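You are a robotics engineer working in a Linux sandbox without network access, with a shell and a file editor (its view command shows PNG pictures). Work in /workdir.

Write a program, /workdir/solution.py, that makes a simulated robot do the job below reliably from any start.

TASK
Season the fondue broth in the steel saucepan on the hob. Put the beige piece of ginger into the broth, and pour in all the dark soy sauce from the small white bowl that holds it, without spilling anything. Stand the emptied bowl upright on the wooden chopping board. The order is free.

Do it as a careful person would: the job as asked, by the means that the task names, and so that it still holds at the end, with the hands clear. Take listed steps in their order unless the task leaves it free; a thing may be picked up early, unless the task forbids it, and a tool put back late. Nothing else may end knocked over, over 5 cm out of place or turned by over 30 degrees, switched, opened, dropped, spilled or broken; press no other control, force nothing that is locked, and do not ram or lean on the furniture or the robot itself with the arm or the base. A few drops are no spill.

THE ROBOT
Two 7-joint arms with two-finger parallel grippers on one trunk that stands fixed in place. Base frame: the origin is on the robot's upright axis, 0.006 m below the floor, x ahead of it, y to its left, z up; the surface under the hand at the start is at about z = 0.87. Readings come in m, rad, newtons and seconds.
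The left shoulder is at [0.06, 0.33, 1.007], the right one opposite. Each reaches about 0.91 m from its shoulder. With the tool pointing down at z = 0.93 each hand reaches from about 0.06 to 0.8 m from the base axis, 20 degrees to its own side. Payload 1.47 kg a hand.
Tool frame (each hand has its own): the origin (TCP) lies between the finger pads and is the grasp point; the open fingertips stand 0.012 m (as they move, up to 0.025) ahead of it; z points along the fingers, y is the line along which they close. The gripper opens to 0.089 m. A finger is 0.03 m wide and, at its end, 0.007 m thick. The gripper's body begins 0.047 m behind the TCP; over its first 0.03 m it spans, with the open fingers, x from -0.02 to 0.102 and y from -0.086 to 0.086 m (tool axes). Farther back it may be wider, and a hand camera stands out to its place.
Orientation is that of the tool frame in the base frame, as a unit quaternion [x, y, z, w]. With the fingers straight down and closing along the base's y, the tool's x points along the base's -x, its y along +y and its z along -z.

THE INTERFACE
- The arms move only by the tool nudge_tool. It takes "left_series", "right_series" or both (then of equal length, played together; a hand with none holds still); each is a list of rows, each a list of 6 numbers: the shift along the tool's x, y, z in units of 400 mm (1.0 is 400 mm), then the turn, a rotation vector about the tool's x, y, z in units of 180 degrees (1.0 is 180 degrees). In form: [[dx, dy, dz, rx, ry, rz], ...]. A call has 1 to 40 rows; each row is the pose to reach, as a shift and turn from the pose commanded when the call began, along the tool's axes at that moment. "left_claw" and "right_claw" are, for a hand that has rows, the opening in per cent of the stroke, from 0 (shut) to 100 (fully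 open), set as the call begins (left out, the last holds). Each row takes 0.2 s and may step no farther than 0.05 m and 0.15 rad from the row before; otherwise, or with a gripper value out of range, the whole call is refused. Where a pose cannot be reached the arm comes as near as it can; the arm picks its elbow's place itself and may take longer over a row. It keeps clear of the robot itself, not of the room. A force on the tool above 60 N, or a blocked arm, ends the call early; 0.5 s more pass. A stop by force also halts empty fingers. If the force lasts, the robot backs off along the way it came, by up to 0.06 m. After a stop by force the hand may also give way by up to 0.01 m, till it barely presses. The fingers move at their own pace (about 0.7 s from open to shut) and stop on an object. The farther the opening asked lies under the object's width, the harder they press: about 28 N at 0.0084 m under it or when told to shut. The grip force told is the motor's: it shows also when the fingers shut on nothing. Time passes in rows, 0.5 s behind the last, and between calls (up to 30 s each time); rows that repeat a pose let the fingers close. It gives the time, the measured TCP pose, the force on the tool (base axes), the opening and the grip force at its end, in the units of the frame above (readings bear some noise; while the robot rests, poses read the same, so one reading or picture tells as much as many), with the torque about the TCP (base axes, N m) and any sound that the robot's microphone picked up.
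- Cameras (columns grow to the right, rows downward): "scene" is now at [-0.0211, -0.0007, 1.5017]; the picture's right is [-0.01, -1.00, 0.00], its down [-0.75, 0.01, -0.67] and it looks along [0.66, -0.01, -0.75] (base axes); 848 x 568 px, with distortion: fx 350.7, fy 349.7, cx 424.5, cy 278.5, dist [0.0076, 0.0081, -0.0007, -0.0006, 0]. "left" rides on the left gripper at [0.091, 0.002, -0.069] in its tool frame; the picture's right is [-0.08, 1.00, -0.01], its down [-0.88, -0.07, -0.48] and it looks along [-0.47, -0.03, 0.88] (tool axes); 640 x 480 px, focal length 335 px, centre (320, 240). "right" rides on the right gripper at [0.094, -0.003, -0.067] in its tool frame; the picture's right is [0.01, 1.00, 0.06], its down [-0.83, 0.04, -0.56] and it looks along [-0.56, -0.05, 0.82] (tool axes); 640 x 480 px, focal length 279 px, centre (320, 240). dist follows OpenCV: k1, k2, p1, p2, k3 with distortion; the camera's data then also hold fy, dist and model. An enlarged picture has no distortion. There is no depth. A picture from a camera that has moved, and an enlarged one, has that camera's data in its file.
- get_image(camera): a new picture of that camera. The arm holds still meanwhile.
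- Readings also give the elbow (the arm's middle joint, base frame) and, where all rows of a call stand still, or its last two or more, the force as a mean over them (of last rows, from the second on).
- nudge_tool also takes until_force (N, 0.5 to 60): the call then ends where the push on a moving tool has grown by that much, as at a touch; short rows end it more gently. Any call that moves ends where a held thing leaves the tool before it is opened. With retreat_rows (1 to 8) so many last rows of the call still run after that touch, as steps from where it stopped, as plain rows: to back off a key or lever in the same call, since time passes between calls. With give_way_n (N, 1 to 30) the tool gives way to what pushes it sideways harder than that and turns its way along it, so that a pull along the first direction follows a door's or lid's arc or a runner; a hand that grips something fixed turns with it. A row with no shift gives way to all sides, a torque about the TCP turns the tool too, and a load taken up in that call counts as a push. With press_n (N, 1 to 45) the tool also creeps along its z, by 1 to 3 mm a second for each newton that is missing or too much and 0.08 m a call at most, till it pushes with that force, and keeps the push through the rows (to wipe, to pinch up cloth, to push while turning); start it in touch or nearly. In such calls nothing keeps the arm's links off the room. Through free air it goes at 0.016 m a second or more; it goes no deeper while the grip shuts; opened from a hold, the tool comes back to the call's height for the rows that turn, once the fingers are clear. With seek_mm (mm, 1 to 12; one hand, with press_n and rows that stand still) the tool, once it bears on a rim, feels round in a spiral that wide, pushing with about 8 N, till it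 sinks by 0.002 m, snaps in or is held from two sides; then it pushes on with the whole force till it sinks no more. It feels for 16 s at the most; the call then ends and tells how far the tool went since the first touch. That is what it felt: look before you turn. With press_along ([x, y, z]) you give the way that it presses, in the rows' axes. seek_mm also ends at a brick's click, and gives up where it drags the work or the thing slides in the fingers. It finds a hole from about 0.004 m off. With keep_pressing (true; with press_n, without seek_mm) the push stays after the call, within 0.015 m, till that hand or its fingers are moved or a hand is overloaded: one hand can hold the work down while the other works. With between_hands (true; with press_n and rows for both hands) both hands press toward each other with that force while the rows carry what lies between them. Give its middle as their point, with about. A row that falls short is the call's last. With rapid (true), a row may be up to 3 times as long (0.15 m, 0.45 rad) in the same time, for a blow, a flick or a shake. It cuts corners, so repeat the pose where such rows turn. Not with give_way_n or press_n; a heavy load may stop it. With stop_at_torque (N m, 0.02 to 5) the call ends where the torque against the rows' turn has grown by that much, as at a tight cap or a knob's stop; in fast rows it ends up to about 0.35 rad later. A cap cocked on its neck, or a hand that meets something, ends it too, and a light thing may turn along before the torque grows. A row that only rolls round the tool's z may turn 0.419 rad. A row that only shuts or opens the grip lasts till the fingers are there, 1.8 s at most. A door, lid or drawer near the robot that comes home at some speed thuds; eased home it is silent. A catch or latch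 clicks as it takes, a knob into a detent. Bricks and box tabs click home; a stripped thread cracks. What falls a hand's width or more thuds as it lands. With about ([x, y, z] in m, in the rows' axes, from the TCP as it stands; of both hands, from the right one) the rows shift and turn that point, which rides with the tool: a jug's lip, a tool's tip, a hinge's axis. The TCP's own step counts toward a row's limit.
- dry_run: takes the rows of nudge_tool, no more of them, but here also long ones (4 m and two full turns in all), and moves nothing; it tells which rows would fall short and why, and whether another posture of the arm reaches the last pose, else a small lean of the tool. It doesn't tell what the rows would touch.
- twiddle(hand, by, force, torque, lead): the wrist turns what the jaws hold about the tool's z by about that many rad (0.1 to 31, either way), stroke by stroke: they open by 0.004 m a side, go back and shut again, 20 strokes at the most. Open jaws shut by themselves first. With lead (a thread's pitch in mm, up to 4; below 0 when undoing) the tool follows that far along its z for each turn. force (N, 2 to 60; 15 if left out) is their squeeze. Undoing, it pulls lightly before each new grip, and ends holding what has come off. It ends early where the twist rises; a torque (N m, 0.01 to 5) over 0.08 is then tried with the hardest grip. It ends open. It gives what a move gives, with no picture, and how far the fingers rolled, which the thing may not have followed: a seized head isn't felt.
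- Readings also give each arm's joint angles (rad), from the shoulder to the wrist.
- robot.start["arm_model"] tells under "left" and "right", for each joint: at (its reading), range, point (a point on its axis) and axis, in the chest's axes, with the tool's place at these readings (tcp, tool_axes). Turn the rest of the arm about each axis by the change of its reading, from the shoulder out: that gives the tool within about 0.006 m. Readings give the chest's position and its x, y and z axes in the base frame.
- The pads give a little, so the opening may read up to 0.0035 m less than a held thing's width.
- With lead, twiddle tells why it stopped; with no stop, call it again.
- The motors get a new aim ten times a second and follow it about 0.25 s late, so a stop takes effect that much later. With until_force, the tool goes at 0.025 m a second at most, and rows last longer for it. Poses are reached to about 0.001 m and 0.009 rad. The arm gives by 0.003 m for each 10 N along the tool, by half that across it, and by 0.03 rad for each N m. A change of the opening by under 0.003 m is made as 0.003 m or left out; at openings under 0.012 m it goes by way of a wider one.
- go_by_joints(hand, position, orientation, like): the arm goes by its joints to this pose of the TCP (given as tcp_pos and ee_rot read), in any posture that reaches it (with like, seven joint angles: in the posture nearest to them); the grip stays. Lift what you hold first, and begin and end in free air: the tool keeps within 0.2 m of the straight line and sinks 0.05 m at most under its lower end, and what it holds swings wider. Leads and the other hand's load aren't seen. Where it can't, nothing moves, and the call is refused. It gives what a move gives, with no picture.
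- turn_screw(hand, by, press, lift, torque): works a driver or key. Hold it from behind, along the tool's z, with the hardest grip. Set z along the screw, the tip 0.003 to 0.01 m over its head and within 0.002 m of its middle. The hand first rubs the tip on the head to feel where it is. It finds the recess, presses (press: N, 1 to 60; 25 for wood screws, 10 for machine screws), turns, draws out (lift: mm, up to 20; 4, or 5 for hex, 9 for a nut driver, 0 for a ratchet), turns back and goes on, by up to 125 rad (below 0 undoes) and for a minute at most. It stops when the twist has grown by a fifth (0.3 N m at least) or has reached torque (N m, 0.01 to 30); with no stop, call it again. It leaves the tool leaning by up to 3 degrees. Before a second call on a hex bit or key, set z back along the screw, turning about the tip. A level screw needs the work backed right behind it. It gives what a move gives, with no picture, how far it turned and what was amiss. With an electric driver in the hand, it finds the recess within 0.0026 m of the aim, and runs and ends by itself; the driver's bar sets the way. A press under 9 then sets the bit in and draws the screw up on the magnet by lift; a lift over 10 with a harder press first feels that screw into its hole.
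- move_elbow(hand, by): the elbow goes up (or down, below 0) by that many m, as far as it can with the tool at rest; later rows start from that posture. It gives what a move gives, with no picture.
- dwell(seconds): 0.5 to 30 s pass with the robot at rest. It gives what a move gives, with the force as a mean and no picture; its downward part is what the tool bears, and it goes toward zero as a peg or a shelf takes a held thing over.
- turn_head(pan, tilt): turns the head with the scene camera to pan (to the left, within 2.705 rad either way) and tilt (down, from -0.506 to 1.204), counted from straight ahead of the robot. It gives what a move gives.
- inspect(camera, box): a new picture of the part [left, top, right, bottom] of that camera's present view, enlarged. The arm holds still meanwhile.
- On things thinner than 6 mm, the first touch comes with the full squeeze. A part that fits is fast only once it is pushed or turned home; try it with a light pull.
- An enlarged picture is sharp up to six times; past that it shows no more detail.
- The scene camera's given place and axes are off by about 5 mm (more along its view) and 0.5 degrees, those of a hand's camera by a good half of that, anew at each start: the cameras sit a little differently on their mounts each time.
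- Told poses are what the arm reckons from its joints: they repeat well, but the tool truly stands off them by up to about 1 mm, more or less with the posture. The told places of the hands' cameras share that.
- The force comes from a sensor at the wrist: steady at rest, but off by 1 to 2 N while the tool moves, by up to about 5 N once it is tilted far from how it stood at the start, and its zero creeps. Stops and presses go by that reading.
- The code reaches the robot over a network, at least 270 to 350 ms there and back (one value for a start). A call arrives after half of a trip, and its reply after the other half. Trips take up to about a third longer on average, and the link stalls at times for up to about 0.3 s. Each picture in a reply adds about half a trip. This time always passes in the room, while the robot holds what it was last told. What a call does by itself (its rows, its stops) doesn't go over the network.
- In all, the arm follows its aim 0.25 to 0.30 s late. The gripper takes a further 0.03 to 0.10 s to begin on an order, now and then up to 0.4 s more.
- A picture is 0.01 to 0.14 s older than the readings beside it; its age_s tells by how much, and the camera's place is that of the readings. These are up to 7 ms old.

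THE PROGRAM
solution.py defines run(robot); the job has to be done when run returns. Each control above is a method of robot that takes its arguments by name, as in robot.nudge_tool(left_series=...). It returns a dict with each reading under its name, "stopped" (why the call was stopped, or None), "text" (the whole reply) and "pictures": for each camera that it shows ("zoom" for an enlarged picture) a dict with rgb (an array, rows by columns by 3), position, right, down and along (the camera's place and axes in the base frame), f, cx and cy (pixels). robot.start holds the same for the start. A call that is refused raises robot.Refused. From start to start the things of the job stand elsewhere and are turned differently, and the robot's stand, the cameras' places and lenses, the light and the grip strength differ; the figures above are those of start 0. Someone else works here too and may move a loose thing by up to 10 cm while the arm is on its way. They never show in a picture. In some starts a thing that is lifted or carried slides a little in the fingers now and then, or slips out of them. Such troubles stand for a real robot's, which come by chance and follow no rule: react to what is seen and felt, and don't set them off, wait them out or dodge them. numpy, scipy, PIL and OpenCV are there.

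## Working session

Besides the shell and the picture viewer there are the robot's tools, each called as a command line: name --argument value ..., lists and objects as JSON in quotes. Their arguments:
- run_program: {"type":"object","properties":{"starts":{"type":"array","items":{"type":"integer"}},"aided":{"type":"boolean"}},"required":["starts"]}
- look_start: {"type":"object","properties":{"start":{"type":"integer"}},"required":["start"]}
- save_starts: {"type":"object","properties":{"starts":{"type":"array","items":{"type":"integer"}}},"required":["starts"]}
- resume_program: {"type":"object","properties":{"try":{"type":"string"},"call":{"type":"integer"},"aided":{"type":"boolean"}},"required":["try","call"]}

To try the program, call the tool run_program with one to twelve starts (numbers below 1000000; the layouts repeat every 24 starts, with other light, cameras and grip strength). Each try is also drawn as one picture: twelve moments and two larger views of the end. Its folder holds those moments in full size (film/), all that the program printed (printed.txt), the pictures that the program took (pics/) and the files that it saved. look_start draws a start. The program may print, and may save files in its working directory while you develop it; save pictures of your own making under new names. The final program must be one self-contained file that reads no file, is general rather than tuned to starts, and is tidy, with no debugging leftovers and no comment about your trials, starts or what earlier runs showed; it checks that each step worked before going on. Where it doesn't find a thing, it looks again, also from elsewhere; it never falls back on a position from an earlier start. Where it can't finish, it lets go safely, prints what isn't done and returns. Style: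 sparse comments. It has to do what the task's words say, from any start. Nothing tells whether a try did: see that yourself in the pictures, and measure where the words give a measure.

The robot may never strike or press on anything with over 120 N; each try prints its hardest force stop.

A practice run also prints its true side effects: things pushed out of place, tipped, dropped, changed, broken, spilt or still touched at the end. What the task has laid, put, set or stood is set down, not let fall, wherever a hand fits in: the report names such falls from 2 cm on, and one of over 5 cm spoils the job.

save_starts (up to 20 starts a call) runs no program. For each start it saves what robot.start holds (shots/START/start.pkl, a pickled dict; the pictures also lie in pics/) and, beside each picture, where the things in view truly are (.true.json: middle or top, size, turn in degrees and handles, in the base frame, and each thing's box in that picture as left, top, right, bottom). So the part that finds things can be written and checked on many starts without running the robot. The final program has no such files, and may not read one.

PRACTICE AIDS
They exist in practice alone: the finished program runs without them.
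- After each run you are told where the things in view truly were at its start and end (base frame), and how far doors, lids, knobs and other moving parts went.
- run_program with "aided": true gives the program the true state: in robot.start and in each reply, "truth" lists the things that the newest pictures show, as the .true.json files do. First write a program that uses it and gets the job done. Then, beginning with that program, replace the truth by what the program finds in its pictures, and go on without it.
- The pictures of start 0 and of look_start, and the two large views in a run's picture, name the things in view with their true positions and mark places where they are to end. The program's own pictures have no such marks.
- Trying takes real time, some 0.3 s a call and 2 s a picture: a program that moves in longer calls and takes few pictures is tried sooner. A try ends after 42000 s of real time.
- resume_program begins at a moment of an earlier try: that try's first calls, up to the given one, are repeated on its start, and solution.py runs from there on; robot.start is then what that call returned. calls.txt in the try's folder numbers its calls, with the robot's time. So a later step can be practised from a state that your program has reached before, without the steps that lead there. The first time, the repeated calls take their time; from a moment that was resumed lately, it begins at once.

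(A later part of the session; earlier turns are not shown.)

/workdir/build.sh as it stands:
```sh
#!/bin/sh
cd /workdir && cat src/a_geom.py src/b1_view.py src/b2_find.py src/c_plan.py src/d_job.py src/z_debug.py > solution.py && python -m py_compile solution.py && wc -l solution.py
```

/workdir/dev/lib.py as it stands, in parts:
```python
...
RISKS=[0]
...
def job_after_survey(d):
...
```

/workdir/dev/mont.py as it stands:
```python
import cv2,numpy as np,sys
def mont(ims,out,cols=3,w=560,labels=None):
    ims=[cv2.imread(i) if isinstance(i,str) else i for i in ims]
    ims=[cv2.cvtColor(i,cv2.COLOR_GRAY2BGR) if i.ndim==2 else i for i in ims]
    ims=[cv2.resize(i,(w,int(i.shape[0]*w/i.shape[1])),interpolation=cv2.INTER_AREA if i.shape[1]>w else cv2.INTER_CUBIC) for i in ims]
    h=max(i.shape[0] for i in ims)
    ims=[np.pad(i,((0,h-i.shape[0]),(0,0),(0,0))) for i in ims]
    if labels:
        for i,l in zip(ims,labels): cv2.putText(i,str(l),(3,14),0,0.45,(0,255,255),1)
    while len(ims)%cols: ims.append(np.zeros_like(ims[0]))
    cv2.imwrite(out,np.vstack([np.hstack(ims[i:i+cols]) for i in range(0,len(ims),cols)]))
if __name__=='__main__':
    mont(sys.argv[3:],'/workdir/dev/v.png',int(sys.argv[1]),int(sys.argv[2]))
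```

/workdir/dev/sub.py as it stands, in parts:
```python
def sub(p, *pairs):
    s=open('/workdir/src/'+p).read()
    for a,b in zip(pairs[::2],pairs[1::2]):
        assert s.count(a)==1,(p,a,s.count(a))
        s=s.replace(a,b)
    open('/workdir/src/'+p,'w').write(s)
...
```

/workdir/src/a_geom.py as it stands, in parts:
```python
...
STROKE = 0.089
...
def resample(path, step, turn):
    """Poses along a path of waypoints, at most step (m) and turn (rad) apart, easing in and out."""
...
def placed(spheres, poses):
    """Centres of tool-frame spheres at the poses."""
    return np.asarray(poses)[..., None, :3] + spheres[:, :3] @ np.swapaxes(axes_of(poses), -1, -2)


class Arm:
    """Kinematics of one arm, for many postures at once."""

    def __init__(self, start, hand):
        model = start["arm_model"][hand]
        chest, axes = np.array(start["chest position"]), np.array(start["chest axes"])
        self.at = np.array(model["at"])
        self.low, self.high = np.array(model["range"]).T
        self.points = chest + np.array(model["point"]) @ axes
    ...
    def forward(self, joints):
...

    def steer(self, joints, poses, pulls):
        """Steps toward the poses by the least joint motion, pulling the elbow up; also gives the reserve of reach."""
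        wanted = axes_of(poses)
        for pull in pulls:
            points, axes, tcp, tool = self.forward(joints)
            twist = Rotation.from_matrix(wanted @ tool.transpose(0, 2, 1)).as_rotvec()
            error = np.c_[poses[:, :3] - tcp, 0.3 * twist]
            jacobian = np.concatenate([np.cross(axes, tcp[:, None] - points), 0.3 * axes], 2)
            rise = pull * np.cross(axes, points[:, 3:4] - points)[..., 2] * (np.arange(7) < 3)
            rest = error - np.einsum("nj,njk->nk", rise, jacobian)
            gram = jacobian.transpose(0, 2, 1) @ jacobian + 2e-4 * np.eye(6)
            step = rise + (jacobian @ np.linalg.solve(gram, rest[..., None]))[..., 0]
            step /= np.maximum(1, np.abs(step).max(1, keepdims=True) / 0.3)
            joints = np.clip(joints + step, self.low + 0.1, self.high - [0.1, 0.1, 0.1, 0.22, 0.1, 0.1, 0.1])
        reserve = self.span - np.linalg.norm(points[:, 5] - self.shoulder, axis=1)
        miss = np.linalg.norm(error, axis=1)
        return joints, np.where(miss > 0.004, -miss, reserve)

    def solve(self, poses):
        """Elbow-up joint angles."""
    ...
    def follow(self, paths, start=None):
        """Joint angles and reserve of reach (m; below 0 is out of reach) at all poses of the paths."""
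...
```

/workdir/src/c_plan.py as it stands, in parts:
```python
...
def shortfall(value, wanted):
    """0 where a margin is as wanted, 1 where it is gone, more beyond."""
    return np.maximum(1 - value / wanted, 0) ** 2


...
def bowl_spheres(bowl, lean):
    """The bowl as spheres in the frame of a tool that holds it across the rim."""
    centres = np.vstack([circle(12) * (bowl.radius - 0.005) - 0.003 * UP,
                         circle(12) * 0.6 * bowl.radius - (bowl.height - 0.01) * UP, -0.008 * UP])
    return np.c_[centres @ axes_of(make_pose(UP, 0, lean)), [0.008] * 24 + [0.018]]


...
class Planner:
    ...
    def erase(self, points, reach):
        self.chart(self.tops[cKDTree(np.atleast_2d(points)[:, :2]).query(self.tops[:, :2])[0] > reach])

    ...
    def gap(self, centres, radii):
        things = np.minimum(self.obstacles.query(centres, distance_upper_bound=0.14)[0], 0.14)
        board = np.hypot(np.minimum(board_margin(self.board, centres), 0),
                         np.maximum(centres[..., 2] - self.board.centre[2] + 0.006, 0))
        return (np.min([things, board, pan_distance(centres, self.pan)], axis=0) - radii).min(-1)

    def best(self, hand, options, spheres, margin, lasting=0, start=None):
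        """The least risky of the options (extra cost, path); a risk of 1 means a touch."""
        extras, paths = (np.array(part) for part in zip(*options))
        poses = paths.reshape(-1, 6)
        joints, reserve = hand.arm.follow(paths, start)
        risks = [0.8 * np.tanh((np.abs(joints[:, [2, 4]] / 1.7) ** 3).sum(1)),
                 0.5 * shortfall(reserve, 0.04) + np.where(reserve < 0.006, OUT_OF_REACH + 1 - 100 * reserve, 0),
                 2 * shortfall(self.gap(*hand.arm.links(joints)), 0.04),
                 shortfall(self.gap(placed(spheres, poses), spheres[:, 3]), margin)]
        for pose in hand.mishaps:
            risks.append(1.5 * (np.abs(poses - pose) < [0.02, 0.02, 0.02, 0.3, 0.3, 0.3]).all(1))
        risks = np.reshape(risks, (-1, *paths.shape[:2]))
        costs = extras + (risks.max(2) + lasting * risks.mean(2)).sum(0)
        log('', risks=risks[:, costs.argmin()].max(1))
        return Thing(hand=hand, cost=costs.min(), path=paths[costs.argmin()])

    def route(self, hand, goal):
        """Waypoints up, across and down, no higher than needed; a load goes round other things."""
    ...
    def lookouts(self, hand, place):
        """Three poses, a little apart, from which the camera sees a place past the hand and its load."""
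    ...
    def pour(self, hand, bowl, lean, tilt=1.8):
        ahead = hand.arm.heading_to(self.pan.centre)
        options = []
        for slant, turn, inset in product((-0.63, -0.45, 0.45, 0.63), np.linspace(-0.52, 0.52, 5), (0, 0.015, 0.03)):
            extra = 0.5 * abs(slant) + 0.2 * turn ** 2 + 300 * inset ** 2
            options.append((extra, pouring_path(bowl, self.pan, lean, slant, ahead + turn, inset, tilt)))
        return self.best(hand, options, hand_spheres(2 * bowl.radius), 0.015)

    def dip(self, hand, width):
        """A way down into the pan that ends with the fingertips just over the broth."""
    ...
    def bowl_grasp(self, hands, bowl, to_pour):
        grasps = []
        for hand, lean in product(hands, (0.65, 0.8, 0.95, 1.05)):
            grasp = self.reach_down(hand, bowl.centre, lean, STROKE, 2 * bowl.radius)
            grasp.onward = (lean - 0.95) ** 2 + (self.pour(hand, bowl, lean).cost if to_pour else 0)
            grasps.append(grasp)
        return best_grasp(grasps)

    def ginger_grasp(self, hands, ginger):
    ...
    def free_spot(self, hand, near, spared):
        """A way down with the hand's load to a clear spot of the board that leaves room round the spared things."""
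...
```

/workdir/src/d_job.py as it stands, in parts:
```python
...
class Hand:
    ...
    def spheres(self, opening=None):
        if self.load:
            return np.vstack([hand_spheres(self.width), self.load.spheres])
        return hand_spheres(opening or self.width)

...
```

```bash
cd /workdir; cat dev/t25.py; echo ------; cat dev/t26.py; echo ------; cat dev/lib.py; echo -----; cat dev/force.py; ls; ls dev
```

```text
from lib import *
import lib
np.set_printoptions(precision=1)
lib.SWINGS=eval(sys.argv[1])
for d in sys.argv[2:]:
    J=job_after_survey('../runs/'+d);Q=[];C=[];t0=time.time()
    for h in J.hands: h.state=dict(h.state);h.state[h.name+'_joint angles']=h.arm.solve(h.rest[None])[0]
    def play(h,path):
        q,r=h.arm.follow(resample([h.pose,*path],0.02,0.06)[None],h.joints);h.state[h.name+'_joint angles']=q[-1];h.pose=path[-1];Q.append(np.abs(q[-1,[2,4]]).max())
        if r.min()<0: print('SHORT',r.min())
    def go(h,p):
        for o in J.hands:
            if o is not h and not np.allclose(o.pose,o.rest): play(o,J.plan.route(o,o.rest))
        play(h,J.plan.route(h,p));C.append(RISKS[0][1:4])
    def look(h,c):
        for p in J.plan.lookouts(h,c).path: go(h,p)
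    b=J.leads['bowl'][0];J.plan.erase(b.centre,b.radius+0.014)
    g=J.plan.bowl_grasp(J.hands,b,True);h=g.hand;look(h,b.centre)
    go(h,g.path[0]);h.load=Thing(spheres=bowl_spheres(b,g.path[0,4]),lean=g.path[0,4],full=False,height=b.height,opening=STROKE)
    P=J.plan.pour(h,b,g.path[0,4]).path;go(h,P[0]);play(h,P);play(h,P[::-1]);w=J.plan.free_spot(h,b.centre,J.leads['ginger'][:1])
    look(h,w.path[-1]);go(h,w.path[0]);h.load=None;look(h,w.path[-1])
    G=J.leads['ginger'][0];J.plan.erase(G.centre+G.shape,0.01);g=J.plan.ginger_grasp(J.hands,G);h=g.hand;look(h,G.centre)
    go(h,g.path[0]);h.load=Thing(spheres=np.array([[0,0,0.016,0.02]]));go(h,J.plan.dip(h,0.03).path[0]);h.load=None;go(h,h.rest)
    print(d,' '.join(f'{q:.1f}' for q in Q),np.max(C,0),round(time.time()-t0))
------
from lib import *
np.set_printoptions(precision=3)
arr=lambda s:np.array(s.split(),float)
def sigma(arm,q):
    points,axes,tcp,tool=arm.forward(q)
    return np.linalg.svd(np.concatenate([np.cross(axes,tcp[:,None]-points),0.3*axes],2),compute_uv=False)[:,-1]
for d in sys.argv[1:]:
    J=Job(FakeRobot(snum(d)));last={};way=[];out=[];full=False
    for l in open(f'../runs/{d}/log.txt'):
        if l.startswith('weight'): full=True;out.append('|')
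        if l.startswith('in hand'): break
        if l.startswith('  route'): way=[arr(x) for x in re.findall(r'\[(.*?)\]',l)[:3]]
        if l.startswith('  move'):
            h=l.split()[1];p=arr(re.search(r'\[(.*?)\]',l).group(1));q=arr(re.search(r' q \[(.*?)\]',l).group(1))
            if ' w 0.08' in l: full=False
            if full and abs(last[h][0][5])<2:
                arm=J.hands[h=='right'].arm;P=resample([last[h][0],*way,p],0.02,0.13 if way else 0.06)
                Q,r=arm.follow(np.vstack([[last[h][0]]*3,P])[None],last[h][1])
                out.append(f'{1000*sigma(arm,Q).min():.0f}/{np.abs(np.diff(Q[2:],axis=0)).max():.2f}')
            last[h]=(p,q);way=[]
    print(d,' '.join(out))
------
import sys,json,glob,pickle,time,re,os
import numpy as np,cv2
from mont import mont
for f in sorted(glob.glob('/workdir/src/[a-d]*.py')): exec(compile(open(f).read(),f,'exec'))
np.set_printoptions(precision=3,suppress=True,linewidth=200,legacy='1.25')
RISKS=[0]
def log(*a,risks=None):
    if risks is not None: RISKS[0]=risks
def keep(*a): pass
def note(*a): pass
def loadpic(f):
    p=json.load(open(f[:-4]+'.json'));p['rgb']=cv2.imread(f)[...,::-1].copy();return p
def cam(p): return np.array(p['position']),np.array([p['right'],p['down'],p['along']]).T
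def oldview(f,width=0.089):
    s=int(re.search(r'start(\d+)',f).group(1));h=f[:-4].split('_')[-1]
    st=pickle.load(open(f'/workdir/shots/{s}/start.pkl','rb'))
    c0,C0=cam(st['pictures'][h]);p=loadpic(f);c,C=cam(p)
    R0=Rotation.from_quat(st[h+'_ee_rot']).as_matrix();sp=hand_spheres(width)
    cen=(st[h+'_tcp_pos']+sp[:,:3]@R0.T-c0)@C0@C.T+c
    return View(p,cen,sp[:,3])
def hcol(h,lo,hi):
    im=cv2.applyColorMap(np.clip(np.nan_to_num((h-lo)/(hi-lo))*255,0,255).astype('u1'),cv2.COLORMAP_TURBO);im[np.isnan(h)]=0
    return im[::-1,::-1].copy()
def truth(s):
    T={}
    for k in (s%24,s%24+24):
        for f in glob.glob(f'/workdir/shots/{k}/pics/*.true.json'):
            for t in json.load(open(f))['things']: T[t['name']]=t
    t=T['saucepan'];r=t['size'][1]/2
    c=np.array(t['centre'])-(t['size'][0]/2-r)*level(np.radians(t['yaw']));c[2]=t['foot_top_z'][1]
    T['pan']=np.r_[c,r]
    t=T['small sauce bowl'];T['bowl']=np.r_[t['centre'][:2],t['foot_top_z'][1],np.mean(t['size'][:2])/2]
    T['ginger']=np.array(T['ginger piece']['centre']);T['board']=np.array(T['chopping board']['top'])
    return T
def notes(d):
    N=[json.loads(l) for l in open(d+'/notes.jsonl')]
    fs=[f for f in sorted(glob.glob(d+'/pics/*.png')) if '/000_' not in f];out=[]
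    for tag,h,st in N:
        if tag=='truth': out[-1].truth=st;continue
        out.append(Thing(tag=tag,hand=h,file=fs[len(out)],p=np.array(st[h+'_tcp_pos']),R=Rotation.from_quat(st[h+'_ee_rot']).as_matrix(),w=st[h+'_grip_width'],state=st))
    return out
def view(n,err=np.zeros(3),extra=None):
    sp=hand_spheres(n.w)
    return View(loadpic(n.file),n.p,n.R,sp if extra is None else np.vstack([sp,extra]),err)
def snum(d): return int(re.search(r'start(\d+)',d).group(1))

class FakeRobot:
    Refused=RuntimeError
    def __init__(s,n): s.start=pickle.load(open(f'/workdir/shots/{n if n<40 else n%24}/start.pkl','rb'))
def job_after_survey(d):
    N=notes(d);J=Job(FakeRobot(snum(d)));f='/workdir/dev/cache/'+os.path.basename(d)
    parts=dict(left=N[:8],right=N[8:16])
    if not os.path.exists(f):
        E={h:mount_error([view(n) for n in parts[h]],parts[h][0].w) for h in SIDE}
        sc=[[view(n,E[h]) for n in parts[h]] for h in SIDE]
        pickle.dump((E,stereo_cloud([p for v in sc for p in zip(v,v[1:])],0.75,1.17,0.005).astype('f4')),open(f,'wb'))
    E,c=pickle.load(open(f,'rb'))
    for h in J.hands:
        h.pose=h.rest;h.mount_error=E[h.name];h.scan=lambda lane,h=h:[view(n,E[h.name]) for n in parts[h.name]]
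    g=globals();old=g['stereo_cloud'];g['stereo_cloud']=lambda *a:c
    try: J.survey()
    finally: g['stereo_cloud']=old
    J.N=N;J.E=E
    return J
def close_relief(J,i,place,extra=None):
    U=[view(n,J.E[n.hand],extra) for n in J.N[i:i+3]];top=J.plan.board.centre[2]
    return Relief(U,stereo_cloud([(U[k],U[k-1]) for k in range(3)],top-0.04,top+0.09,0.0015),place,0.15,0.0015)
mm=lambda v:np.round(1000*np.asarray(v)).astype(int)
def obj(c,d):
    o=c.__new__(c);o.__dict__.update(d);return o
def gcases(pat='*'):
    for f in sorted(glob.glob('/workdir/dev/gc/'+pat)):
        for d,B,w in pickle.load(open(f,'rb')):
            R=obj(Relief,d);R.views=[obj(View,v) for v in R.views]
            yield snum(f),R,B,w
-----

ONCE = set()
def first(tag):
    if tag in ONCE: return False
    ONCE.add(tag); log('TROUBLE forced', tag); return True
_best_grasp = best_grasp
RELAYED = set()
class Forced(Job):
    def survey(self):
        super().survey()
        if first('survey'):
            self.plan.pan.centre = self.plan.pan.centre + [-0.06, 0.07, 0]
            self.leads['bowl'][0].centre = self.leads['bowl'][0].centre + [0.08, 0.05, 0]
            self.leads['ginger'][0].centre = self.leads['ginger'][0].centre + [-0.06, -0.07, 0]
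    def see_bowl(self, hand, place):
        bowl = super().see_bowl(hand, place)
        if first('bowl'):
            self.plan.erase(bowl.centre, 0.05)
            bowl.centre = bowl.centre + [-0.02, 0.03, 0]
        return bowl
    def look(self, hand, place):
        self.relief = super().look(hand, place)
        return self.relief
    def confirm(self, name, place, found):
        thing = super().confirm(name, place, found)
        if name == 'ginger' and first('ginger'):
            thing.centre = thing.centre + [0.01, 0.03, 0]
            self.relief.xy = self.relief.xy + [0.01, 0.03]
        return thing
    def pick_up(self, grasp, load, squeeze):
        super().pick_up(grasp, load, squeeze)
        if first('relay ' + load.name):
            grasp.direct = False
def run(robot):
    Forced(robot).run()
__pycache__
build.sh
dev
old
pics
runs
shots
solution.py
src
start0
a.txt
b.txt
cache
cams.py
ends.py
exp2.py
force.py
gc
gcollect.py
geo.py
lg.sh
lib.py
m0.png
m1.png
m2.png
m3.png
mont.py
q.sh
sub.py
sum.sh
t1.py
t10.py
t11.py
t12.py
t13.py
t14.py
t15.py
t16.py
t17.py
t18.py
t19.py
t2.py
t20.py
t21.py
t22.py
t23.py
t24.py
t25.py
t26.py
t3.py
t4.py
t5.py
t6.py
t7.py
t8.py
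t9.py
t9b.py
tab.py
v.png
```

```bash
cd /workdir; ./build.sh; cat dev/sub.py; cat dev/sum.sh; cat dev/lg.sh; cat dev/q.sh; ls runs; ls dev/cache
```

```text
1229 solution.py
def sub(p, *pairs):
    s=open('/workdir/src/'+p).read()
    for a,b in zip(pairs[::2],pairs[1::2]):
        assert s.count(a)==1,(p,a,s.count(a))
        s=s.replace(a,b)
    open('/workdir/src/'+p,'w').write(s)
def between(p,a,b):
    s=open('/workdir/src/'+p).read();i=s.index(a)
    return s[i:s.index(b,i)]
#!/bin/sh
# one-line digests of runs
cd /workdir/runs; for r in "$@"; do python - "$r" <<'PY'
import sys,re,numpy as np
L=open(sys.argv[1]+'/log.txt').read().split('\n');W=[];Q=[];X=[]
for l in L:
    if l.startswith('  move'):
        w=float(re.search(r' w ([\d.]+)',l).group(1));w='|' if w>0.088 else f'{1000*w:.1f}'
        if not W or W[-1]!=w: W.append(w)
        Q.append(np.array(re.search(r' q \[(.*?)\]',l).group(1).split(),float))
        t=l[re.search(r' q \[(.*?)\]',l).end():].strip()
        if t: X.append(t[:90])
    elif l.startswith(('like','weight')): X.append(l.split()[0][0]+f'={float(l.split()[1]):.2f}')
    elif l.startswith('floating'): X.append(f'fl={float(l.split()[1])*1e4:.1f}')
    elif l.startswith('in hand'): X.append(f'sauce={float(l.split()[-1]):.2f}')
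    elif l.startswith('grasp'): p=l.split();X.append(f'g{p[1][0]}({float(p[-3]):.1f},{float(p[-2]):.1f}{"" if p[-1]=="True" else " RELAY"})')
    elif l.startswith('spot'): X.append(f'spot={float(l.split()[-1]):.1f}')
    elif l.startswith('TROUBLE'): X.append(l[:70].upper())
print(sys.argv[1],' '.join(W),'qmax',np.abs(Q).max(0)[[0,2,4]],'\n   ',' '.join(X))
PY
done
#!/bin/sh
# compact log view
grep -v '^  route\|^bowls\|^survey\|^       \[\|^pan score' /workdir/runs/$1/log.txt | sed -E 's/stopped in row ([0-9]+) \([a-z]+ hand\): (.{22}).* (True|False)/STOP \1 \2 \3/; s/ None True//; s/  +/ /g; s/\[ /[/g; s/err \[([^]]*)\]/e[\1]/; s/([0-9]\.[0-9])[0-9]{1,2}(( -?[0-9]+\.[0-9]*)* ?\] w)/\1\2/; s/move left/L/; s/move right/R/' | cut -c1-190
#!/bin/sh
/workdir/dev/lg.sh $1 | grep '^ [LR]' | tail -n +19 | sed -E 's/ e\[.*\] w / w/; s/ \[[-0-9.]*, .* q / q/' | cut -c1-150
003_start0
004_start16
005_start0
005_start16
006_start1
006_start10
006_start12
006_start13
006_start17
006_start18
006_start19
006_start22
006_start24
006_start3
006_start5
006_start6
007_start5
008_start13
008_start5
009_start48
009_start50
009_start51
009_start52
009_start55
009_start57
009_start58
009_start62
009_start67
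009_start68
009_start70
009_start71
010_start50
011_start50
011_start58
011_start70
011_start71
012_start73
012_start78
012_start80
012_start83
012_start84
012_start87
012_start88
012_start89
012_start90
012_start93
013_start10
013_start13
013_start22
013_start6
014_start6
006_start1
006_start10
006_start12
006_start13
006_start17
006_start18
006_start19
006_start22
006_start24
006_start3
006_start5
006_start6
008_start13
008_start5
009_start48
009_start50
009_start51
009_start52
009_start55
009_start57
009_start58
009_start62
009_start67
009_start68
009_start70
009_start71
```

```bash
cd /workdir; cat src/b1_view.py src/b2_find.py
```

```text
# ---------------------------------------------------------------- pictures

class View:
    """A hand camera's picture, with the hand and its load masked out."""

    def __init__(self, picture, tcp, tool, spheres, mount_error):
        self.rgb = np.ascontiguousarray(picture["rgb"])
        self.tcp, self.tool, self.f = tcp, tool, picture["f"]
        self.eye = picture["position"] + tool @ mount_error
        axes = np.array([picture["right"], picture["down"], picture["along"]], float)
        lens = np.array([[self.f, 0, picture["cx"] - 0.5], [0, self.f, picture["cy"] - 0.5], [0, 0, 1]])
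        self.matrix = lens @ axes
        self.free = np.ones(self.rgb.shape[:2], np.uint8)
        for centre, radius in zip(tcp + spheres[:, :3] @ tool.T, spheres[:, 3]):
            across = np.linalg.svd([centre - self.eye])[2][1:]
            outline = centre + (1.25 * radius + 0.003) * circle(12)[:, :2] @ across
            if ((outline - self.eye) @ axes[2]).min() > 0.01:
                cv2.fillConvexPoly(self.free, self.pixels(outline).astype(np.int32), 0)

    def pixels(self, points):
        rays = (points - self.eye) @ self.matrix.T
        return (rays[..., :2] / np.maximum(rays[..., 2:], 1e-4)).astype(np.float32)

    def sample(self, points):
        """Colours at a 2-D array of points in the room, and whether each is in sight."""
        pixels = self.pixels(points)
        return (cv2.remap(self.rgb, pixels, None, cv2.INTER_LINEAR, borderMode=cv2.BORDER_REPLICATE),
                cv2.remap(self.free, pixels, None, cv2.INTER_NEAREST) > 0)

    def contrast(self, measure, inner, outer, cap):
        """By how much a colour measure is higher at the inner points than at the outer ones."""
        (first, seen), (second, seen_too) = self.sample(inner), self.sample(outer)
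        return np.tanh((measure(first) - measure(second)) / cap), seen & seen_too


def logs(rgb):
    return np.log(np.asarray(rgb, np.float32) + 8)


def whiteness(rgb):
    return logs(rgb.min(-1))


def warmth(rgb):
    return logs(rgb[..., 0]) - logs(rgb[..., 2])


def maximise(score, guess, reach, step):
    """Coarse-to-fine grid search; score rates many parameter sets at once."""
    best, reach, step = (np.array(values, float) for values in (guess, reach, step))
    for _ in range(4):
        counts = np.round(reach / step).astype(int)
        trials = best + step * np.array(list(product(*(range(-n, n + 1) for n in counts))))
        scores = np.concatenate([score(part) for part in np.array_split(trials, len(trials) // 4000 + 1)])
        best, reach, step = trials[scores.argmax()], np.minimum(reach, step), step / 2
    return best, scores.max()


def mount_error(views, width):
    """How far the camera sits off its told place, from the outline of the open finger pads."""
    tip, run = fingertip(width), np.linspace(0, 1, 10)[:, None]
    inside, outside = width / 2, width / 2 + 0.007
    edges = [((-0.016, inside, tip - 0.002), (-0.016, inside, tip - 0.03), (-1, -1, 0)),
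             ((-0.014, inside, tip), (0.014, inside, tip), (0, -1, 1)),
             ((0.016, inside + 0.001, tip), (0.016, outside - 0.001, tip), (1, 0, 1)),
             ((0.016, outside, tip - 0.001), (0.016, outside, tip - 0.011), (1, 1, 0))]
    points = np.vstack([a + run * np.subtract(b, a) for a, b, _ in edges])
    outward = 0.0004 * np.repeat([edge[2] for edge in edges], len(run), axis=0)
    points, outward = (np.vstack([half, half * [1, -1, 1]]) for half in (points, outward))

    def score(errors):
        sides = [points + sign * outward - errors[:, None] for sign in (1, -1)]
        steps = [view.contrast(whiteness, *(view.tcp + side @ view.tool.T for side in sides), 0.5)[0] for view in views]
        return np.abs(steps).mean((0, 2))

    return maximise(score, np.zeros(3), [0.012] * 3, [0.0012] * 3)[0]


def pair_cloud(first, second, low, high):
    """Points between two heights, by stereo matching of two views from above."""
    base = second.eye - first.eye
    length = np.linalg.norm(base)
    across = np.cross(base, UP) / np.linalg.norm(np.cross(base, UP))
    axes = np.array([base / length, across, np.cross(base / length, across)])
    least, most = (int(first.f * length / (first.eye[2] - z)) for z in (low, high))
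    count = (most - least) // 16 * 16 + 16
    columns, rows = np.meshgrid(np.arange(-380 - least - count, 380), np.arange(-380, 380))
    rays = np.dstack([columns / first.f, rows / first.f, np.ones(rows.shape)]) @ axes
    (left, left_seen), (right, right_seen) = (view.sample(view.eye + rays) for view in (first, second))
    matcher = cv2.StereoSGBM_create(least, count, 5, P1=200, P2=1600, disp12MaxDiff=1, preFilterCap=31,
                                    uniquenessRatio=8, speckleWindowSize=60, speckleRange=1,
                                    mode=cv2.STEREO_SGBM_MODE_HH)
    disparity = matcher.compute(left, right) / 16
    row, column = np.nonzero(left_seen & (disparity > least) & (disparity < most))
    disparity = disparity[row, column]
    good = right_seen[row, (column - disparity).astype(int)]
    return (first.eye + rays[row, column] * (first.f * length / disparity)[:, None])[good]


def stereo_cloud(pairs, low, high, tolerance):
    """Points on which at least two pairs of views agree."""
    clouds = [pair_cloud(*pair, low, high) for pair in pairs]
    agreed = []
    for i, cloud in enumerate(clouds):
        others = cKDTree(np.vstack(clouds[:i] + clouds[i + 1:]), balanced_tree=False)
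        agreed.append(cloud[np.isfinite(others.query(cloud, [3], distance_upper_bound=tolerance)[0][:, 0])])
    return np.vstack(agreed)


class Sheet:
    """A square grid seen from above; rows run along x, columns along y."""

    def __init__(self, centre, reach, cell):
        self.cell, self.size = cell, int(2 * reach / cell) + 1
        self.corner = np.array(centre[:2]) - reach
        self.xy = self.corner + cell * np.moveaxis(np.indices((self.size, self.size)), 0, -1)

    def at(self, z):
        return np.dstack([self.xy, np.broadcast_to(z, self.xy.shape[:2])])

    def heights(self, cloud, share=0.5, least=2):
        """For each cell, the height under which that share of its points lie; nan with too few."""
        cells = np.round((cloud[:, :2] - self.corner) / self.cell).astype(int)
        inside = ((cells >= 0) & (cells < self.size)).all(1)
        keys, z = cells[inside] @ [self.size, 1], cloud[inside, 2]
        order = np.lexsort([z, keys])
        keys, first, count = np.unique(keys[order], return_index=True, return_counts=True)
        heights = np.full(self.size ** 2, np.nan)
        heights[keys] = np.where(count >= least, z[order][first + (share * (count - 1)).astype(int)], np.nan)
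        return heights.reshape(self.size, self.size)

    def radii(self, reach):
        """Distances from the middle of a filter kernel."""
        steps = self.cell * np.arange(-int(reach / self.cell), int(reach / self.cell) + 1)
        return np.hypot(*np.meshgrid(steps, steps))

    def ring_mean(self, values, inner, outer):
        ring = (self.radii(outer) >= inner) & (self.radii(outer) <= outer)
        return cv2.filter2D(values.astype(np.float32), -1, ring / ring.sum())

    def colours(self, views, z):
        """Median colour over the views at these heights, and where there is one."""
        colours, seen = (np.array(part) for part in zip(*(view.sample(self.at(z)) for view in views)))
        ordered = np.sort(np.where(seen[..., None], colours, 255), axis=0)
        middle = np.maximum(seen.sum(0) - 1, 0)[None, ..., None] // 2
        return np.take_along_axis(ordered, middle, 0)[0], seen.any(0)


class Relief(Sheet):
    """Heights and colours of what some views show."""

    def __init__(self, views, cloud, centre, reach, cell):
        super().__init__(centre, reach, cell)
        heights = self.heights(cloud)
        distance, nearest = ndimage.distance_transform_edt(np.isnan(heights), cell, return_indices=True)
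        self.views, self.z = views, heights[tuple(nearest)]
        self.rgb, seen = self.colours(views, self.z)
        self.known = seen & (distance < 0.006)
        self.tops = self.at(self.heights(cloud, 0.75))[np.isfinite(heights)]


# ---------------------------------------------------------------- finding things

def usual_height(heights, band=0.004):
    """The most common height."""
    heights = np.sort(heights)
    ends = np.searchsorted(heights, heights + band)
    first = np.argmax(ends - np.arange(len(heights)))
    return np.median(heights[first:ends[first]])


def blobs(mask):
    labels, count = ndimage.label(mask)
    sizes = np.bincount(labels.ravel())[1:]
    return (labels == i + 1 for i in np.argsort(-sizes))


def distinct(things):
    """The likeliest first, without second sightings."""
    things = sorted(things, key=lambda thing: thing.rank)
    return [thing for i, thing in enumerate(things) if all(apart(thing.centre, seen.centre) > 0.02 for seen in things[:i])]


def fit_ring(views, guess, reach, step, rate):
    """The level circle (x, y, z, radius) that rates best in all the views."""
    spokes = circle(48)

    def score(rings):
        total, count = 0, 0
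        for view in views:
            values, seen = rate(view, rings[:, None, :3] + rings[:, None, 3:] * spokes, spokes)
            total, count = total + (values * seen).sum(1), count + seen.sum(1)
        return total / np.maximum(count, 0.3 * len(spokes) * len(views))

    return maximise(score, guess, reach, [step] * 4)


def find_board(relief):
    """The largest flat, wood-coloured thing on the counter."""
    counter = usual_height(relief.z[relief.known & (relief.xy[..., 0] > 0.35)])
    warm = warmth(relief.rgb)
    warm -= np.median(warm[relief.known & (np.abs(relief.z - counter) < 0.004)])
    wood = (warm > 0.25) & (relief.rgb[..., 0] > 0.95 * relief.rgb[..., 1]) & (np.abs(relief.z - counter - 0.022) < 0.016)
    for blob in blobs(ndimage.binary_opening(ndimage.binary_closing(wood & relief.known), iterations=2)):
        middle, size, angle = cv2.minAreaRect(relief.xy[blob].astype(np.float32))
        if min(size) > 0.15:
            return Thing(centre=np.r_[middle, usual_height(relief.z[blob])], half=np.array(size) / 2,
                         axes=level(np.radians([angle, angle + 90]))[:, :2], counter=counter)
    return None


def board_margin(board, points):
    """How far inside the board's edges the points are."""
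    return (board.half - np.abs((points[..., :2] - board.centre[:2]) @ board.axes.T)).min(-1)


def support(board, points, slack=0.004):
    """Height of the surface under the points."""
    return np.where(board_margin(board, points) > -slack, board.centre[2], board.counter)


def rate_pan_rim(view, points, spokes):
    """The rim is a narrow band of bright steel."""
    outer, seen = view.contrast(whiteness, points, points + 0.005 * spokes, 0.7)
    inner, seen_too = view.contrast(whiteness, points, points - 0.005 * spokes, 0.7)
    return (outer + inner) / 2, seen & seen_too


def measure_pan(views, guess, reach):
    """Rim and broth level of the pan near a guess (x, y, z, radius); None if it isn't there."""
    rim, quality = fit_ring(views, guess, reach, 0.003, rate_pan_rim)

    def rate_broth(view, points, spokes):
        values, seen = view.contrast(warmth, points - 0.0015 * spokes, points + 0.0015 * spokes, 0.5)
        crossing = points + (view.eye - points) * (rim[2] - points[..., 2:]) / (view.eye[2] - points[..., 2:])
        return values, seen & (apart(crossing, rim) < rim[3] - 0.008)

    broth = fit_ring(views, rim - [0, 0, 0.04, PAN_LIP], [0, 0, 0.026, 0], 0.002, rate_broth)[0]
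    log('pan', rim, quality, broth)
    return Thing(centre=rim[:3], radius=rim[3], broth=broth[2]) if quality > 0.25 else None


def find_pan(relief, counter):
    """A raised ring with brown broth in it."""
    raised = relief.known & (np.abs(relief.z - counter - 0.1) < 0.04)
    warm = warmth(relief.colours(relief.views, counter + 0.06)[0])
    score = (relief.ring_mean(raised, 0.08, 0.098) - relief.ring_mean(raised, 0.11, 0.125)
             + np.clip(relief.ring_mean(warm - np.median(warm), 0, 0.06), 0, 0.6))
    log('pan score', score.max())
    if score.max() < 1.0:
        return None
    middle = relief.xy.reshape(-1, 2)[score.argmax()]
    top = np.median(relief.z[raised & (np.abs(apart(relief.xy, middle) - 0.09) < 0.01)])
    return measure_pan(relief.views, [*middle, top, 0.09], [0.009] * 4)


def rate_bowl_rim(view, points, spokes):
    """The rim is whiter than what lies around it."""
    pixel = np.linalg.norm(points[0, 0] - view.eye) / view.f
    return view.contrast(whiteness, points - 1.5 * pixel * spokes, points + 1.5 * pixel * spokes, 0.6)


def sauce_share(view, centre, radius, axes=np.eye(3)):
    """The share of the bowl's opening that shows pooled dark sauce; single drops don't count."""
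    sheet = Sheet(np.zeros(2), radius, 0.001)
    colours, seen = view.sample(centre + sheet.at(0) @ axes.T)
    out = apart(sheet.xy, np.zeros(2)) / radius
    wall, middle = seen & (out > 0.75) & (out < 0.97), seen & (out < 0.9)
    if wall.sum() < 100:
        return 0.0
    white = whiteness(colours)
    dark = middle & (white < np.percentile(white[wall], 70) - 1.15)
    return ndimage.binary_opening(dark, sheet.radii(0.004) <= 0.004).sum() / middle.sum()


def find_bowls(sheet, board):
    """Small white rings standing level on the board or the counter, the clearest first."""
    views, guesses = sheet.views, []
    for top in np.array([board.centre[2], board.counter]) + 1.05 * BOWL_RADIUS:
        colours, seen = sheet.colours(views, top)
        white = np.where(seen, whiteness(colours), np.nan)
        rim, around = ([ndimage.shift(white, np.round(size * BOWL_RADIUS * spoke[:2] / sheet.cell), order=0, cval=np.nan)
                        for spoke in circle(24)] for size in (0.88, 1.15))
        score = np.nan_to_num(np.tanh(np.subtract(rim, around) / 0.4)).mean(0)
        for _ in range(2):
            guesses.append(sheet.at(top).reshape(-1, 3)[score.argmax()])
            score[apart(sheet.xy, guesses[-1]) < 0.04] = -1
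    bowls = []
    for guess in guesses:
        rim, quality = fit_ring(views, [*guess, BOWL_RADIUS], [0.006, 0.006, 0.01, 0.002], 0.002, rate_bowl_rim)
        height = rim[2] - support(board, rim)
        if quality > 0.5 and 0.02 < height < 0.052:
            sauce = np.percentile([sauce_share(view, rim[:3], rim[3]) for view in views], 75)
            bowls.append(Thing(centre=rim[:3], radius=rim[3], height=height, sauce=sauce, rank=-quality))
    return distinct(bowls)


def check_bowl(view, bowl):
    rim, quality = fit_ring([view], [*bowl.centre, bowl.radius], [0.016, 0.016, 0.004, 0], 0.001, rate_bowl_rim)
    log('check bowl', rim[:3] - bowl.centre, quality)
    if quality < 0.4 or apart(rim, bowl.centre) > 0.006:
        raise Trouble("the bowl may have moved")


def sauce_in_hand(view, bowl, lean):
    """The sauce share of the held bowl, which may have slid or tilted toward one finger."""
    spokes = circle(64)
    upright = view.tool @ axes_of(make_pose(UP, 0, lean)).T

    def score(trials):
        outward = spokes @ (upright @ Rotation.from_euler("x", trials[:, 3:]).as_matrix()).transpose(0, 2, 1)
        centres = view.tcp + trials[:, None, :3] @ upright.T
        return rate_bowl_rim(view, centres + bowl.radius * outward, outward)[0].mean(1)

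    best, quality = maximise(score, np.zeros(4), [0.018, 0, 0.018, 0.48], [0.001, 1, 0.002, 0.06])
    axes = upright @ Rotation.from_euler("x", best[3]).as_matrix()
    log('in hand', best, quality, sauce_share(view, view.tcp + upright @ best[:3], bowl.radius, axes))
    return sauce_share(view, view.tcp + upright @ best[:3], bowl.radius, axes)


def tint(rgb):
    """Red over green, green over blue and brightness, all as logarithms."""
    return logs(rgb) @ np.array([[1, 0, 0], [-1, 1, 1], [0, -1, 0]])


def find_gingers(relief, board, wood):
    """Thumb-sized lumps that are a little yellower than the wood, the likeliest first."""
    rise = relief.z - support(board, relief.xy)
    redness, yellowness, brightness = np.moveaxis(tint(relief.rgb) - wood, -1, 0)
    beige = (np.abs(redness + 0.06) < 0.11) & (np.abs(yellowness - 0.09) < 0.23) & (brightness > -0.65)
    lump = relief.known & (rise > 0.007) & (rise < 0.05) & beige
    lump = ndimage.binary_opening(ndimage.binary_fill_holes(lump), relief.radii(0.005) <= 0.005)
    gingers = []
    for blob in blobs(lump):
        area = blob.sum() * relief.cell ** 2
        if area < 3e-4:
            break
        points = relief.at(relief.z)[blob]
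        centre, extents = points.mean(0), np.ptp(points @ circle(36).T, axis=0)
        out = np.where(relief.known, apart(relief.xy, centre), np.inf)
        around = (np.abs(out - 0.035) < 0.01) & (np.abs(rise) < 0.009)
        if not around.any() or out.min() > 0.01:
            continue
        dome = np.corrcoef(rise[out < 0.028], -np.minimum(out[out < 0.028], 0.022) ** 2)[0, 1]
        doubt = np.linalg.norm([np.log(area / 1.35e-3) / 0.3,
                                (extents.max() - 0.05) / 0.008,
                                (np.percentile(rise[blob], 95) - 0.0205) / 0.005,
                                min(dome - 0.78, 0) / 0.15,
                                (np.median(redness[blob]) + 0.05) / 0.035,
                                (np.median(yellowness[blob]) - 0.05) / 0.06,
                                min(np.percentile(brightness[blob], 75) - 0.3, 0) / 0.12])
        if doubt < 4:
            gingers.append(Thing(centre=centre, shape=points - centre, width=extents.min(), rechecked=False,
                                 foot=support(board, centre) + usual_height(rise[around]),
                                 rank=doubt + 2 * (board_margin(board, centre) < 0)))
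    return distinct(gingers)


def likeness(relief, view, centre):
    """How well a new view shows what the relief has around a place (1 is the same)."""
    scores = [0.0]
    for shift in product((-0.002, 0, 0.002), (-0.002, 0, 0.002), [0]):
        colours, seen = view.sample(relief.at(relief.z) + shift)
        patch = ndimage.binary_erosion(seen, iterations=3) & (apart(relief.xy, centre) < 0.03)
        greens = logs([relief.rgb[..., 1], np.where(seen, colours[..., 1], relief.rgb[..., 1])])
        if patch.sum() > 200:
            scores.append(np.corrcoef([(ndimage.gaussian_filter(green, 1) - ndimage.gaussian_filter(green, 6))[patch]
                                       for green in greens])[0, 1])
    return max(scores)


def floating_area(views, pan):
    """Size of the largest pale patch on the broth that all views agree on, unlike glare and steam."""
    sheet = Sheet(pan.centre, pan.radius, 0.0015)
    surface = apart(sheet.xy, pan.centre) < pan.radius - 0.014
    pale = surface.copy()
    for view in views:
        colours, seen = view.sample(sheet.at(pan.broth + 0.004))
        shade = tint(colours)
        redness, _, brightness = np.moveaxis(shade - np.median(shade[surface & seen], axis=0), -1, 0)
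        pale &= (brightness > 0.25) & (redness < -0.08)
    return next(blobs(ndimage.binary_opening(pale)), np.zeros(1)).sum() * sheet.cell ** 2
```

```bash
cd /workdir/dev; python - <<'E'
from sub import *
sub('a_geom.py','''    def steer(self, joints, poses, pulls):''','''    def freedom(self, joints):
        """How far the postures are from a singular one, near which the arm shakes."""
        points, axes, tcp, _ = self.forward(joints)
        return np.linalg.svd(jacobians(points, axes, tcp), compute_uv=False)[:, -1]

    def steer(self, joints, poses, pulls):''',
'''jacobian = np.concatenate([np.cross(axes, tcp[:, None] - points), 0.3 * axes], 2)''','''jacobian = jacobians(points, axes, tcp)''',
'''class Arm:''','''def jacobians(points, axes, tcp):
    return np.concatenate([np.cross(axes, tcp[:, None] - points), 0.3 * axes], 2)


class Arm:''')
sub('c_plan.py','''                 shortfall(self.gap(placed(spheres, poses), spheres[:, 3]), margin)]''','''                 shortfall(self.gap(placed(spheres, poses), spheres[:, 3]), margin),
                 SW * shortfall(hand.arm.freedom(joints), SM)]''')
E
cat > t27.py <<'E'
from lib import *
import lib
np.set_printoptions(precision=1)
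lib.SW,lib.SM=eval(sys.argv[1])
for d in sys.argv[2:]:
    J=job_after_survey('../runs/'+d);Q=[];C=[];S={};t0=time.time();ph=['']
    for h in J.hands: h.state=dict(h.state);h.state[h.name+'_joint angles']=h.arm.solve(h.rest[None])[0]
    def play(h,path):
        q,r=h.arm.follow(resample([h.pose,*path],0.015,0.05)[None],h.joints);h.state[h.name+'_joint angles']=q[-1];h.pose=path[-1];Q.append(np.abs(q[-1,[2,4]]).max())
        S[ph[0]]=min(S.get(ph[0],1),h.arm.freedom(q).min())
        if r.min()<0: print('SHORT',r.min())
    def go(h,p):
        for o in J.hands:
            if o is not h and not np.allclose(o.pose,o.rest): play(o,J.plan.route(o,o.rest))
        play(h,J.plan.route(h,p));C.append(lib.RISKS[0][1:4])
    def look(h,c):
        for p in J.plan.lookouts(h,c).path: go(h,p)
    b=J.leads['bowl'][0];J.plan.erase(b.centre,b.radius+0.014);ph[0]='look'
    g=J.plan.bowl_grasp(J.hands,b,True);h=g.hand;look(h,b.centre);gb=g
    go(h,g.path[0]);ph[0]='grasp';play(h,g.path);play(h,g.path[::-1]);h.load=Thing(spheres=bowl_spheres(b,g.path[0,4]),lean=g.path[0,4],full=False,height=b.height,opening=STROKE)
    P=J.plan.pour(h,b,g.path[0,4]).path;ph[0]='carry';go(h,P[0]);ph[0]='pour';play(h,P);play(h,P[::-1]);w=J.plan.free_spot(h,b.centre,J.leads['ginger'][:1])
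    ph[0]='back';look(h,w.path[-1]);go(h,w.path[0]);ph[0]='set';play(h,w.path);play(h,w.path[::-1]);h.load=None;ph[0]='look2';look(h,w.path[-1])
    G=J.leads['ginger'][0];J.plan.erase(G.centre+G.shape,0.01);g=J.plan.ginger_grasp(J.hands,G);h=g.hand;look(h,G.centre)
    go(h,g.path[0]);ph[0]='gg';play(h,g.path);play(h,g.path[::-1]);h.load=Thing(spheres=np.array([[0,0,0.016,0.02]]));D=J.plan.dip(h,0.03).path;ph[0]='gc';go(h,D[0]);ph[0]='dip';play(h,D);play(h,D[::-1]);h.load=None;ph[0]='rest';go(h,h.rest)
    print(f'{d:12}',' '.join(f'{1000*v:3.0f}' for k,v in S.items()),f'| q {max(Q):.1f}',np.max(C,0),f'{gb.hand.name[0]} {gb.path[0,4]:.2f} {gb.cost:.1f} {gb.onward:.1f} {gb.direct:d} {g.hand.name[0]} {g.cost:.1f} {g.onward:.1f} {g.direct:d}',round(time.time()-t0),flush=True)
E
R="006_start1 006_start10 006_start12 006_start13 006_start17 006_start18 006_start19 006_start22 006_start24 006_start3 006_start5 006_start6 009_start50 009_start52 009_start55 009_start57 009_start62 009_start68 009_start71"
echo "look grasp carry pour back set look2 gg gc dip rest"
export OMP_NUM_THREADS=1 OPENBLAS_NUM_THREADS=1
(timeout 560 python t27.py 0,0.03 $R > a.txt 2>&1 &  timeout 560 python t27.py 3,0.03 $R > b.txt 2>&1; wait); cat a.txt; echo; cat b.txt
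```

```text
look grasp carry pour back set look2 gg gc dip rest
006_start1    77  81  61  17  62  85  54  60  60  65  67 | q 1.0 [0. 0. 0.] l 0.65 0.9 0.4 1 r 0.1 0.1 1 8
006_start10   12  52  32  43  15  54  31  58  58  65  67 | q 0.9 [0.1 0.  0. ] r 1.05 0.0 0.3 1 l 0.7 0.4 1 6
006_start12   40  35  40  29  36  34  38  96  67  67  69 | q 1.9 [0. 0. 0.] r 0.80 0.0 0.3 1 r 0.0 0.0 1 8
006_start13    9  42  15  41   6  35  23  91  74  74  75 | q 1.0 [0. 0. 0.] r 0.95 0.0 0.4 1 l 0.0 0.1 1 8
006_start17   18  18  19  12  29  31  32  66  66  69  71 | q 0.4 [0. 0. 0.] r 0.80 0.0 0.3 1 l 0.0 0.1 1 10
006_start18   55  58  54  14  58  69  62  62  62  66  67 | q 0.7 [0.1 0.  0. ] l 0.65 0.6 0.3 1 r 0.1 0.0 1 11
006_start19   82 101  78  40  59  68  65  65  51  57  60 | q 0.7 [0.1 0.  0. ] r 0.65 0.2 0.4 1 l 0.1 0.3 1 7
006_start22   68  94  68  20  61  69  68  89  72  72  74 | q 0.7 [0. 0. 0.] r 0.65 0.5 0.4 1 r 0.0 0.0 1 12
006_start24   58  57  38  22  39  78  53  88  66  66  68 | q 0.5 [0.2 0.  0. ] l 0.80 0.1 0.3 1 r 0.3 0.1 1 14
006_start3    64  78  26   2  27  76  50  50  51 103 104 | q 0.4 [0.1 0.  0. ] l 0.80 0.0 0.2 1 l 0.3 0.0 1 9
006_start5    59  58  46  14  42  42  42 108  75  75  77 | q 0.9 [0. 0. 0.] r 0.80 0.1 0.4 1 r 0.0 0.0 1 9
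006_start6    67  60  15   2  24  69  53 116  61  64  66 | q 0.6 [0. 0. 0.] l 0.80 0.0 0.2 1 r 0.3 0.1 1 18
009_start50   57  66  13  14  16  72  48  97  84  84  84 | q 0.7 [0.1 0.  0. ] l 0.80 0.1 0.3 1 r 0.0 0.0 1 9
009_start52   89  94  58   9  58  58  59  90  65  65  66 | q 0.5 [0.1 0.  0. ] l 0.65 0.1 0.3 1 r 0.1 0.0 1 12
009_start55   63  68  15   9  17  85  77 116  65  68  70 | q 0.5 [0. 0. 0.] l 0.80 0.0 0.3 1 r 0.3 0.0 1 13
009_start57   73  84  53   5  54  92  49  82  72  75  76 | q 0.6 [0. 0. 0.] l 0.65 0.1 0.3 1 r 0.1 0.0 1 12
009_start62   31  33  23  23  23  29  28  93  74  74  75 | q 1.2 [0. 0. 0.] r 0.95 0.0 0.3 1 r 0.0 0.0 1 12
009_start68   84  81  29   8  47  75  54  83  60  60  62 | q 0.7 [0. 0. 0.] l 0.80 0.0 0.2 1 r 0.2 0.0 1 10
009_start71   63  69  25  12  26  77  48  90  73  73  75 | q 0.7 [0.1 0.  0. ] l 0.80 0.0 0.3 1 r 0.0 0.0 1 11

006_start1    77  81  61  17  62  85  54  60  60  65  67 | q 1.0 [0. 0. 0.] l 0.65 0.9 0.4 1 r 0.1 0.1 1 8
006_start10   15  53  32  42  19  54  30  58  58  65  67 | q 0.9 [0.1 0.  0. ] r 1.05 0.0 0.3 1 l 0.7 0.4 1 6
006_start12   40  35  40  29  36  34  38  96  67  67  69 | q 1.9 [0. 0. 0.] r 0.80 0.0 0.3 1 r 0.0 0.0 1 8
006_start13   34  35  34  43  18  45  24  91  74  74  75 | q 2.6 [0. 0. 0.] r 0.95 0.0 0.4 1 l 0.0 0.1 1 8
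006_start17   25  49  30  57  19  52  22  66  67  69  71 | q 0.9 [0. 0. 0.] l 1.05 0.0 0.5 1 l 0.0 0.1 1 13
006_start18   66  74  53  41  53  57  58  62  63  66  68 | q 0.7 [0. 0. 0.] r 0.80 0.5 0.3 1 r 0.1 0.0 1 11
006_start19   82 101  78  40  59  68  65  65  51  57  60 | q 0.7 [0.1 0.  0. ] r 0.65 0.2 0.4 1 l 0.1 0.3 1 7
006_start22   68  94  69  18  62  69  67  88  70  70  71 | q 0.9 [0. 0. 0.] r 0.65 0.5 0.5 1 r 0.0 0.0 1 11
SHORT -0.019850780512449595
006_start24   58  57  48  55  56  82  54  88  66  66  68 | q 1.2 [0.2 0.  0. ] l 0.80 0.1 0.5 1 r 0.3 0.1 1 14
006_start3    79  82  76  17  57  51  50  50  51 105 106 | q 2.6 [0.1 0.  0. ] r 0.65 0.2 0.4 1 l 0.3 0.0 1 10
006_start5    83  77  75  29  68  59  69 107  75  75  77 | q 0.7 [0. 0. 0.] r 0.65 0.1 0.4 1 r 0.0 0.0 1 9
006_start6    63  63  61  55  53  99  52 115  61  64  66 | q 1.0 [0. 0. 0.] r 0.95 0.0 0.5 1 r 0.3 0.1 1 20
009_start50   61  83  54  28  48  64  49  97  85  85  85 | q 0.8 [0. 0. 0.] r 0.65 0.1 0.4 1 r 0.0 0.0 1 10
009_start52   63  62  61  29  33  28  34  92  64  64  66 | q 0.9 [0. 0. 0.] r 0.80 0.0 0.4 1 r 0.1 0.0 1 13
SHORT -0.07699887109900075
009_start55   63  68  31  40  41  84  77 116  65  68  70 | q 1.4 [0. 0. 0.] l 0.80 0.0 0.7 1 r 0.3 0.0 1 12
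009_start57   61  94  81  43  49  74  49  81  70  74  71 | q 0.8 [0. 0. 0.] r 0.65 0.3 0.4 1 r 0.1 0.0 1 13
009_start62   74  72  80  18  69  70  72  92  73  73  74 | q 2.5 [0. 0. 0.] r 0.65 0.0 0.4 1 r 0.0 0.0 1 11
SHORT -0.005680484919521017
SHORT -0.004366968121253405
009_start68   84  81  30   4  51  74  54  83  60  60  62 | q 0.7 [0. 0. 0.] l 0.80 0.0 0.4 1 r 0.2 0.0 1 10
009_start71   52  48  50  27  47  44  48  91  75  75  76 | q 2.0 [0. 0. 0.] r 0.80 0.0 0.3 1 r 0.0 0.0 1 12
```

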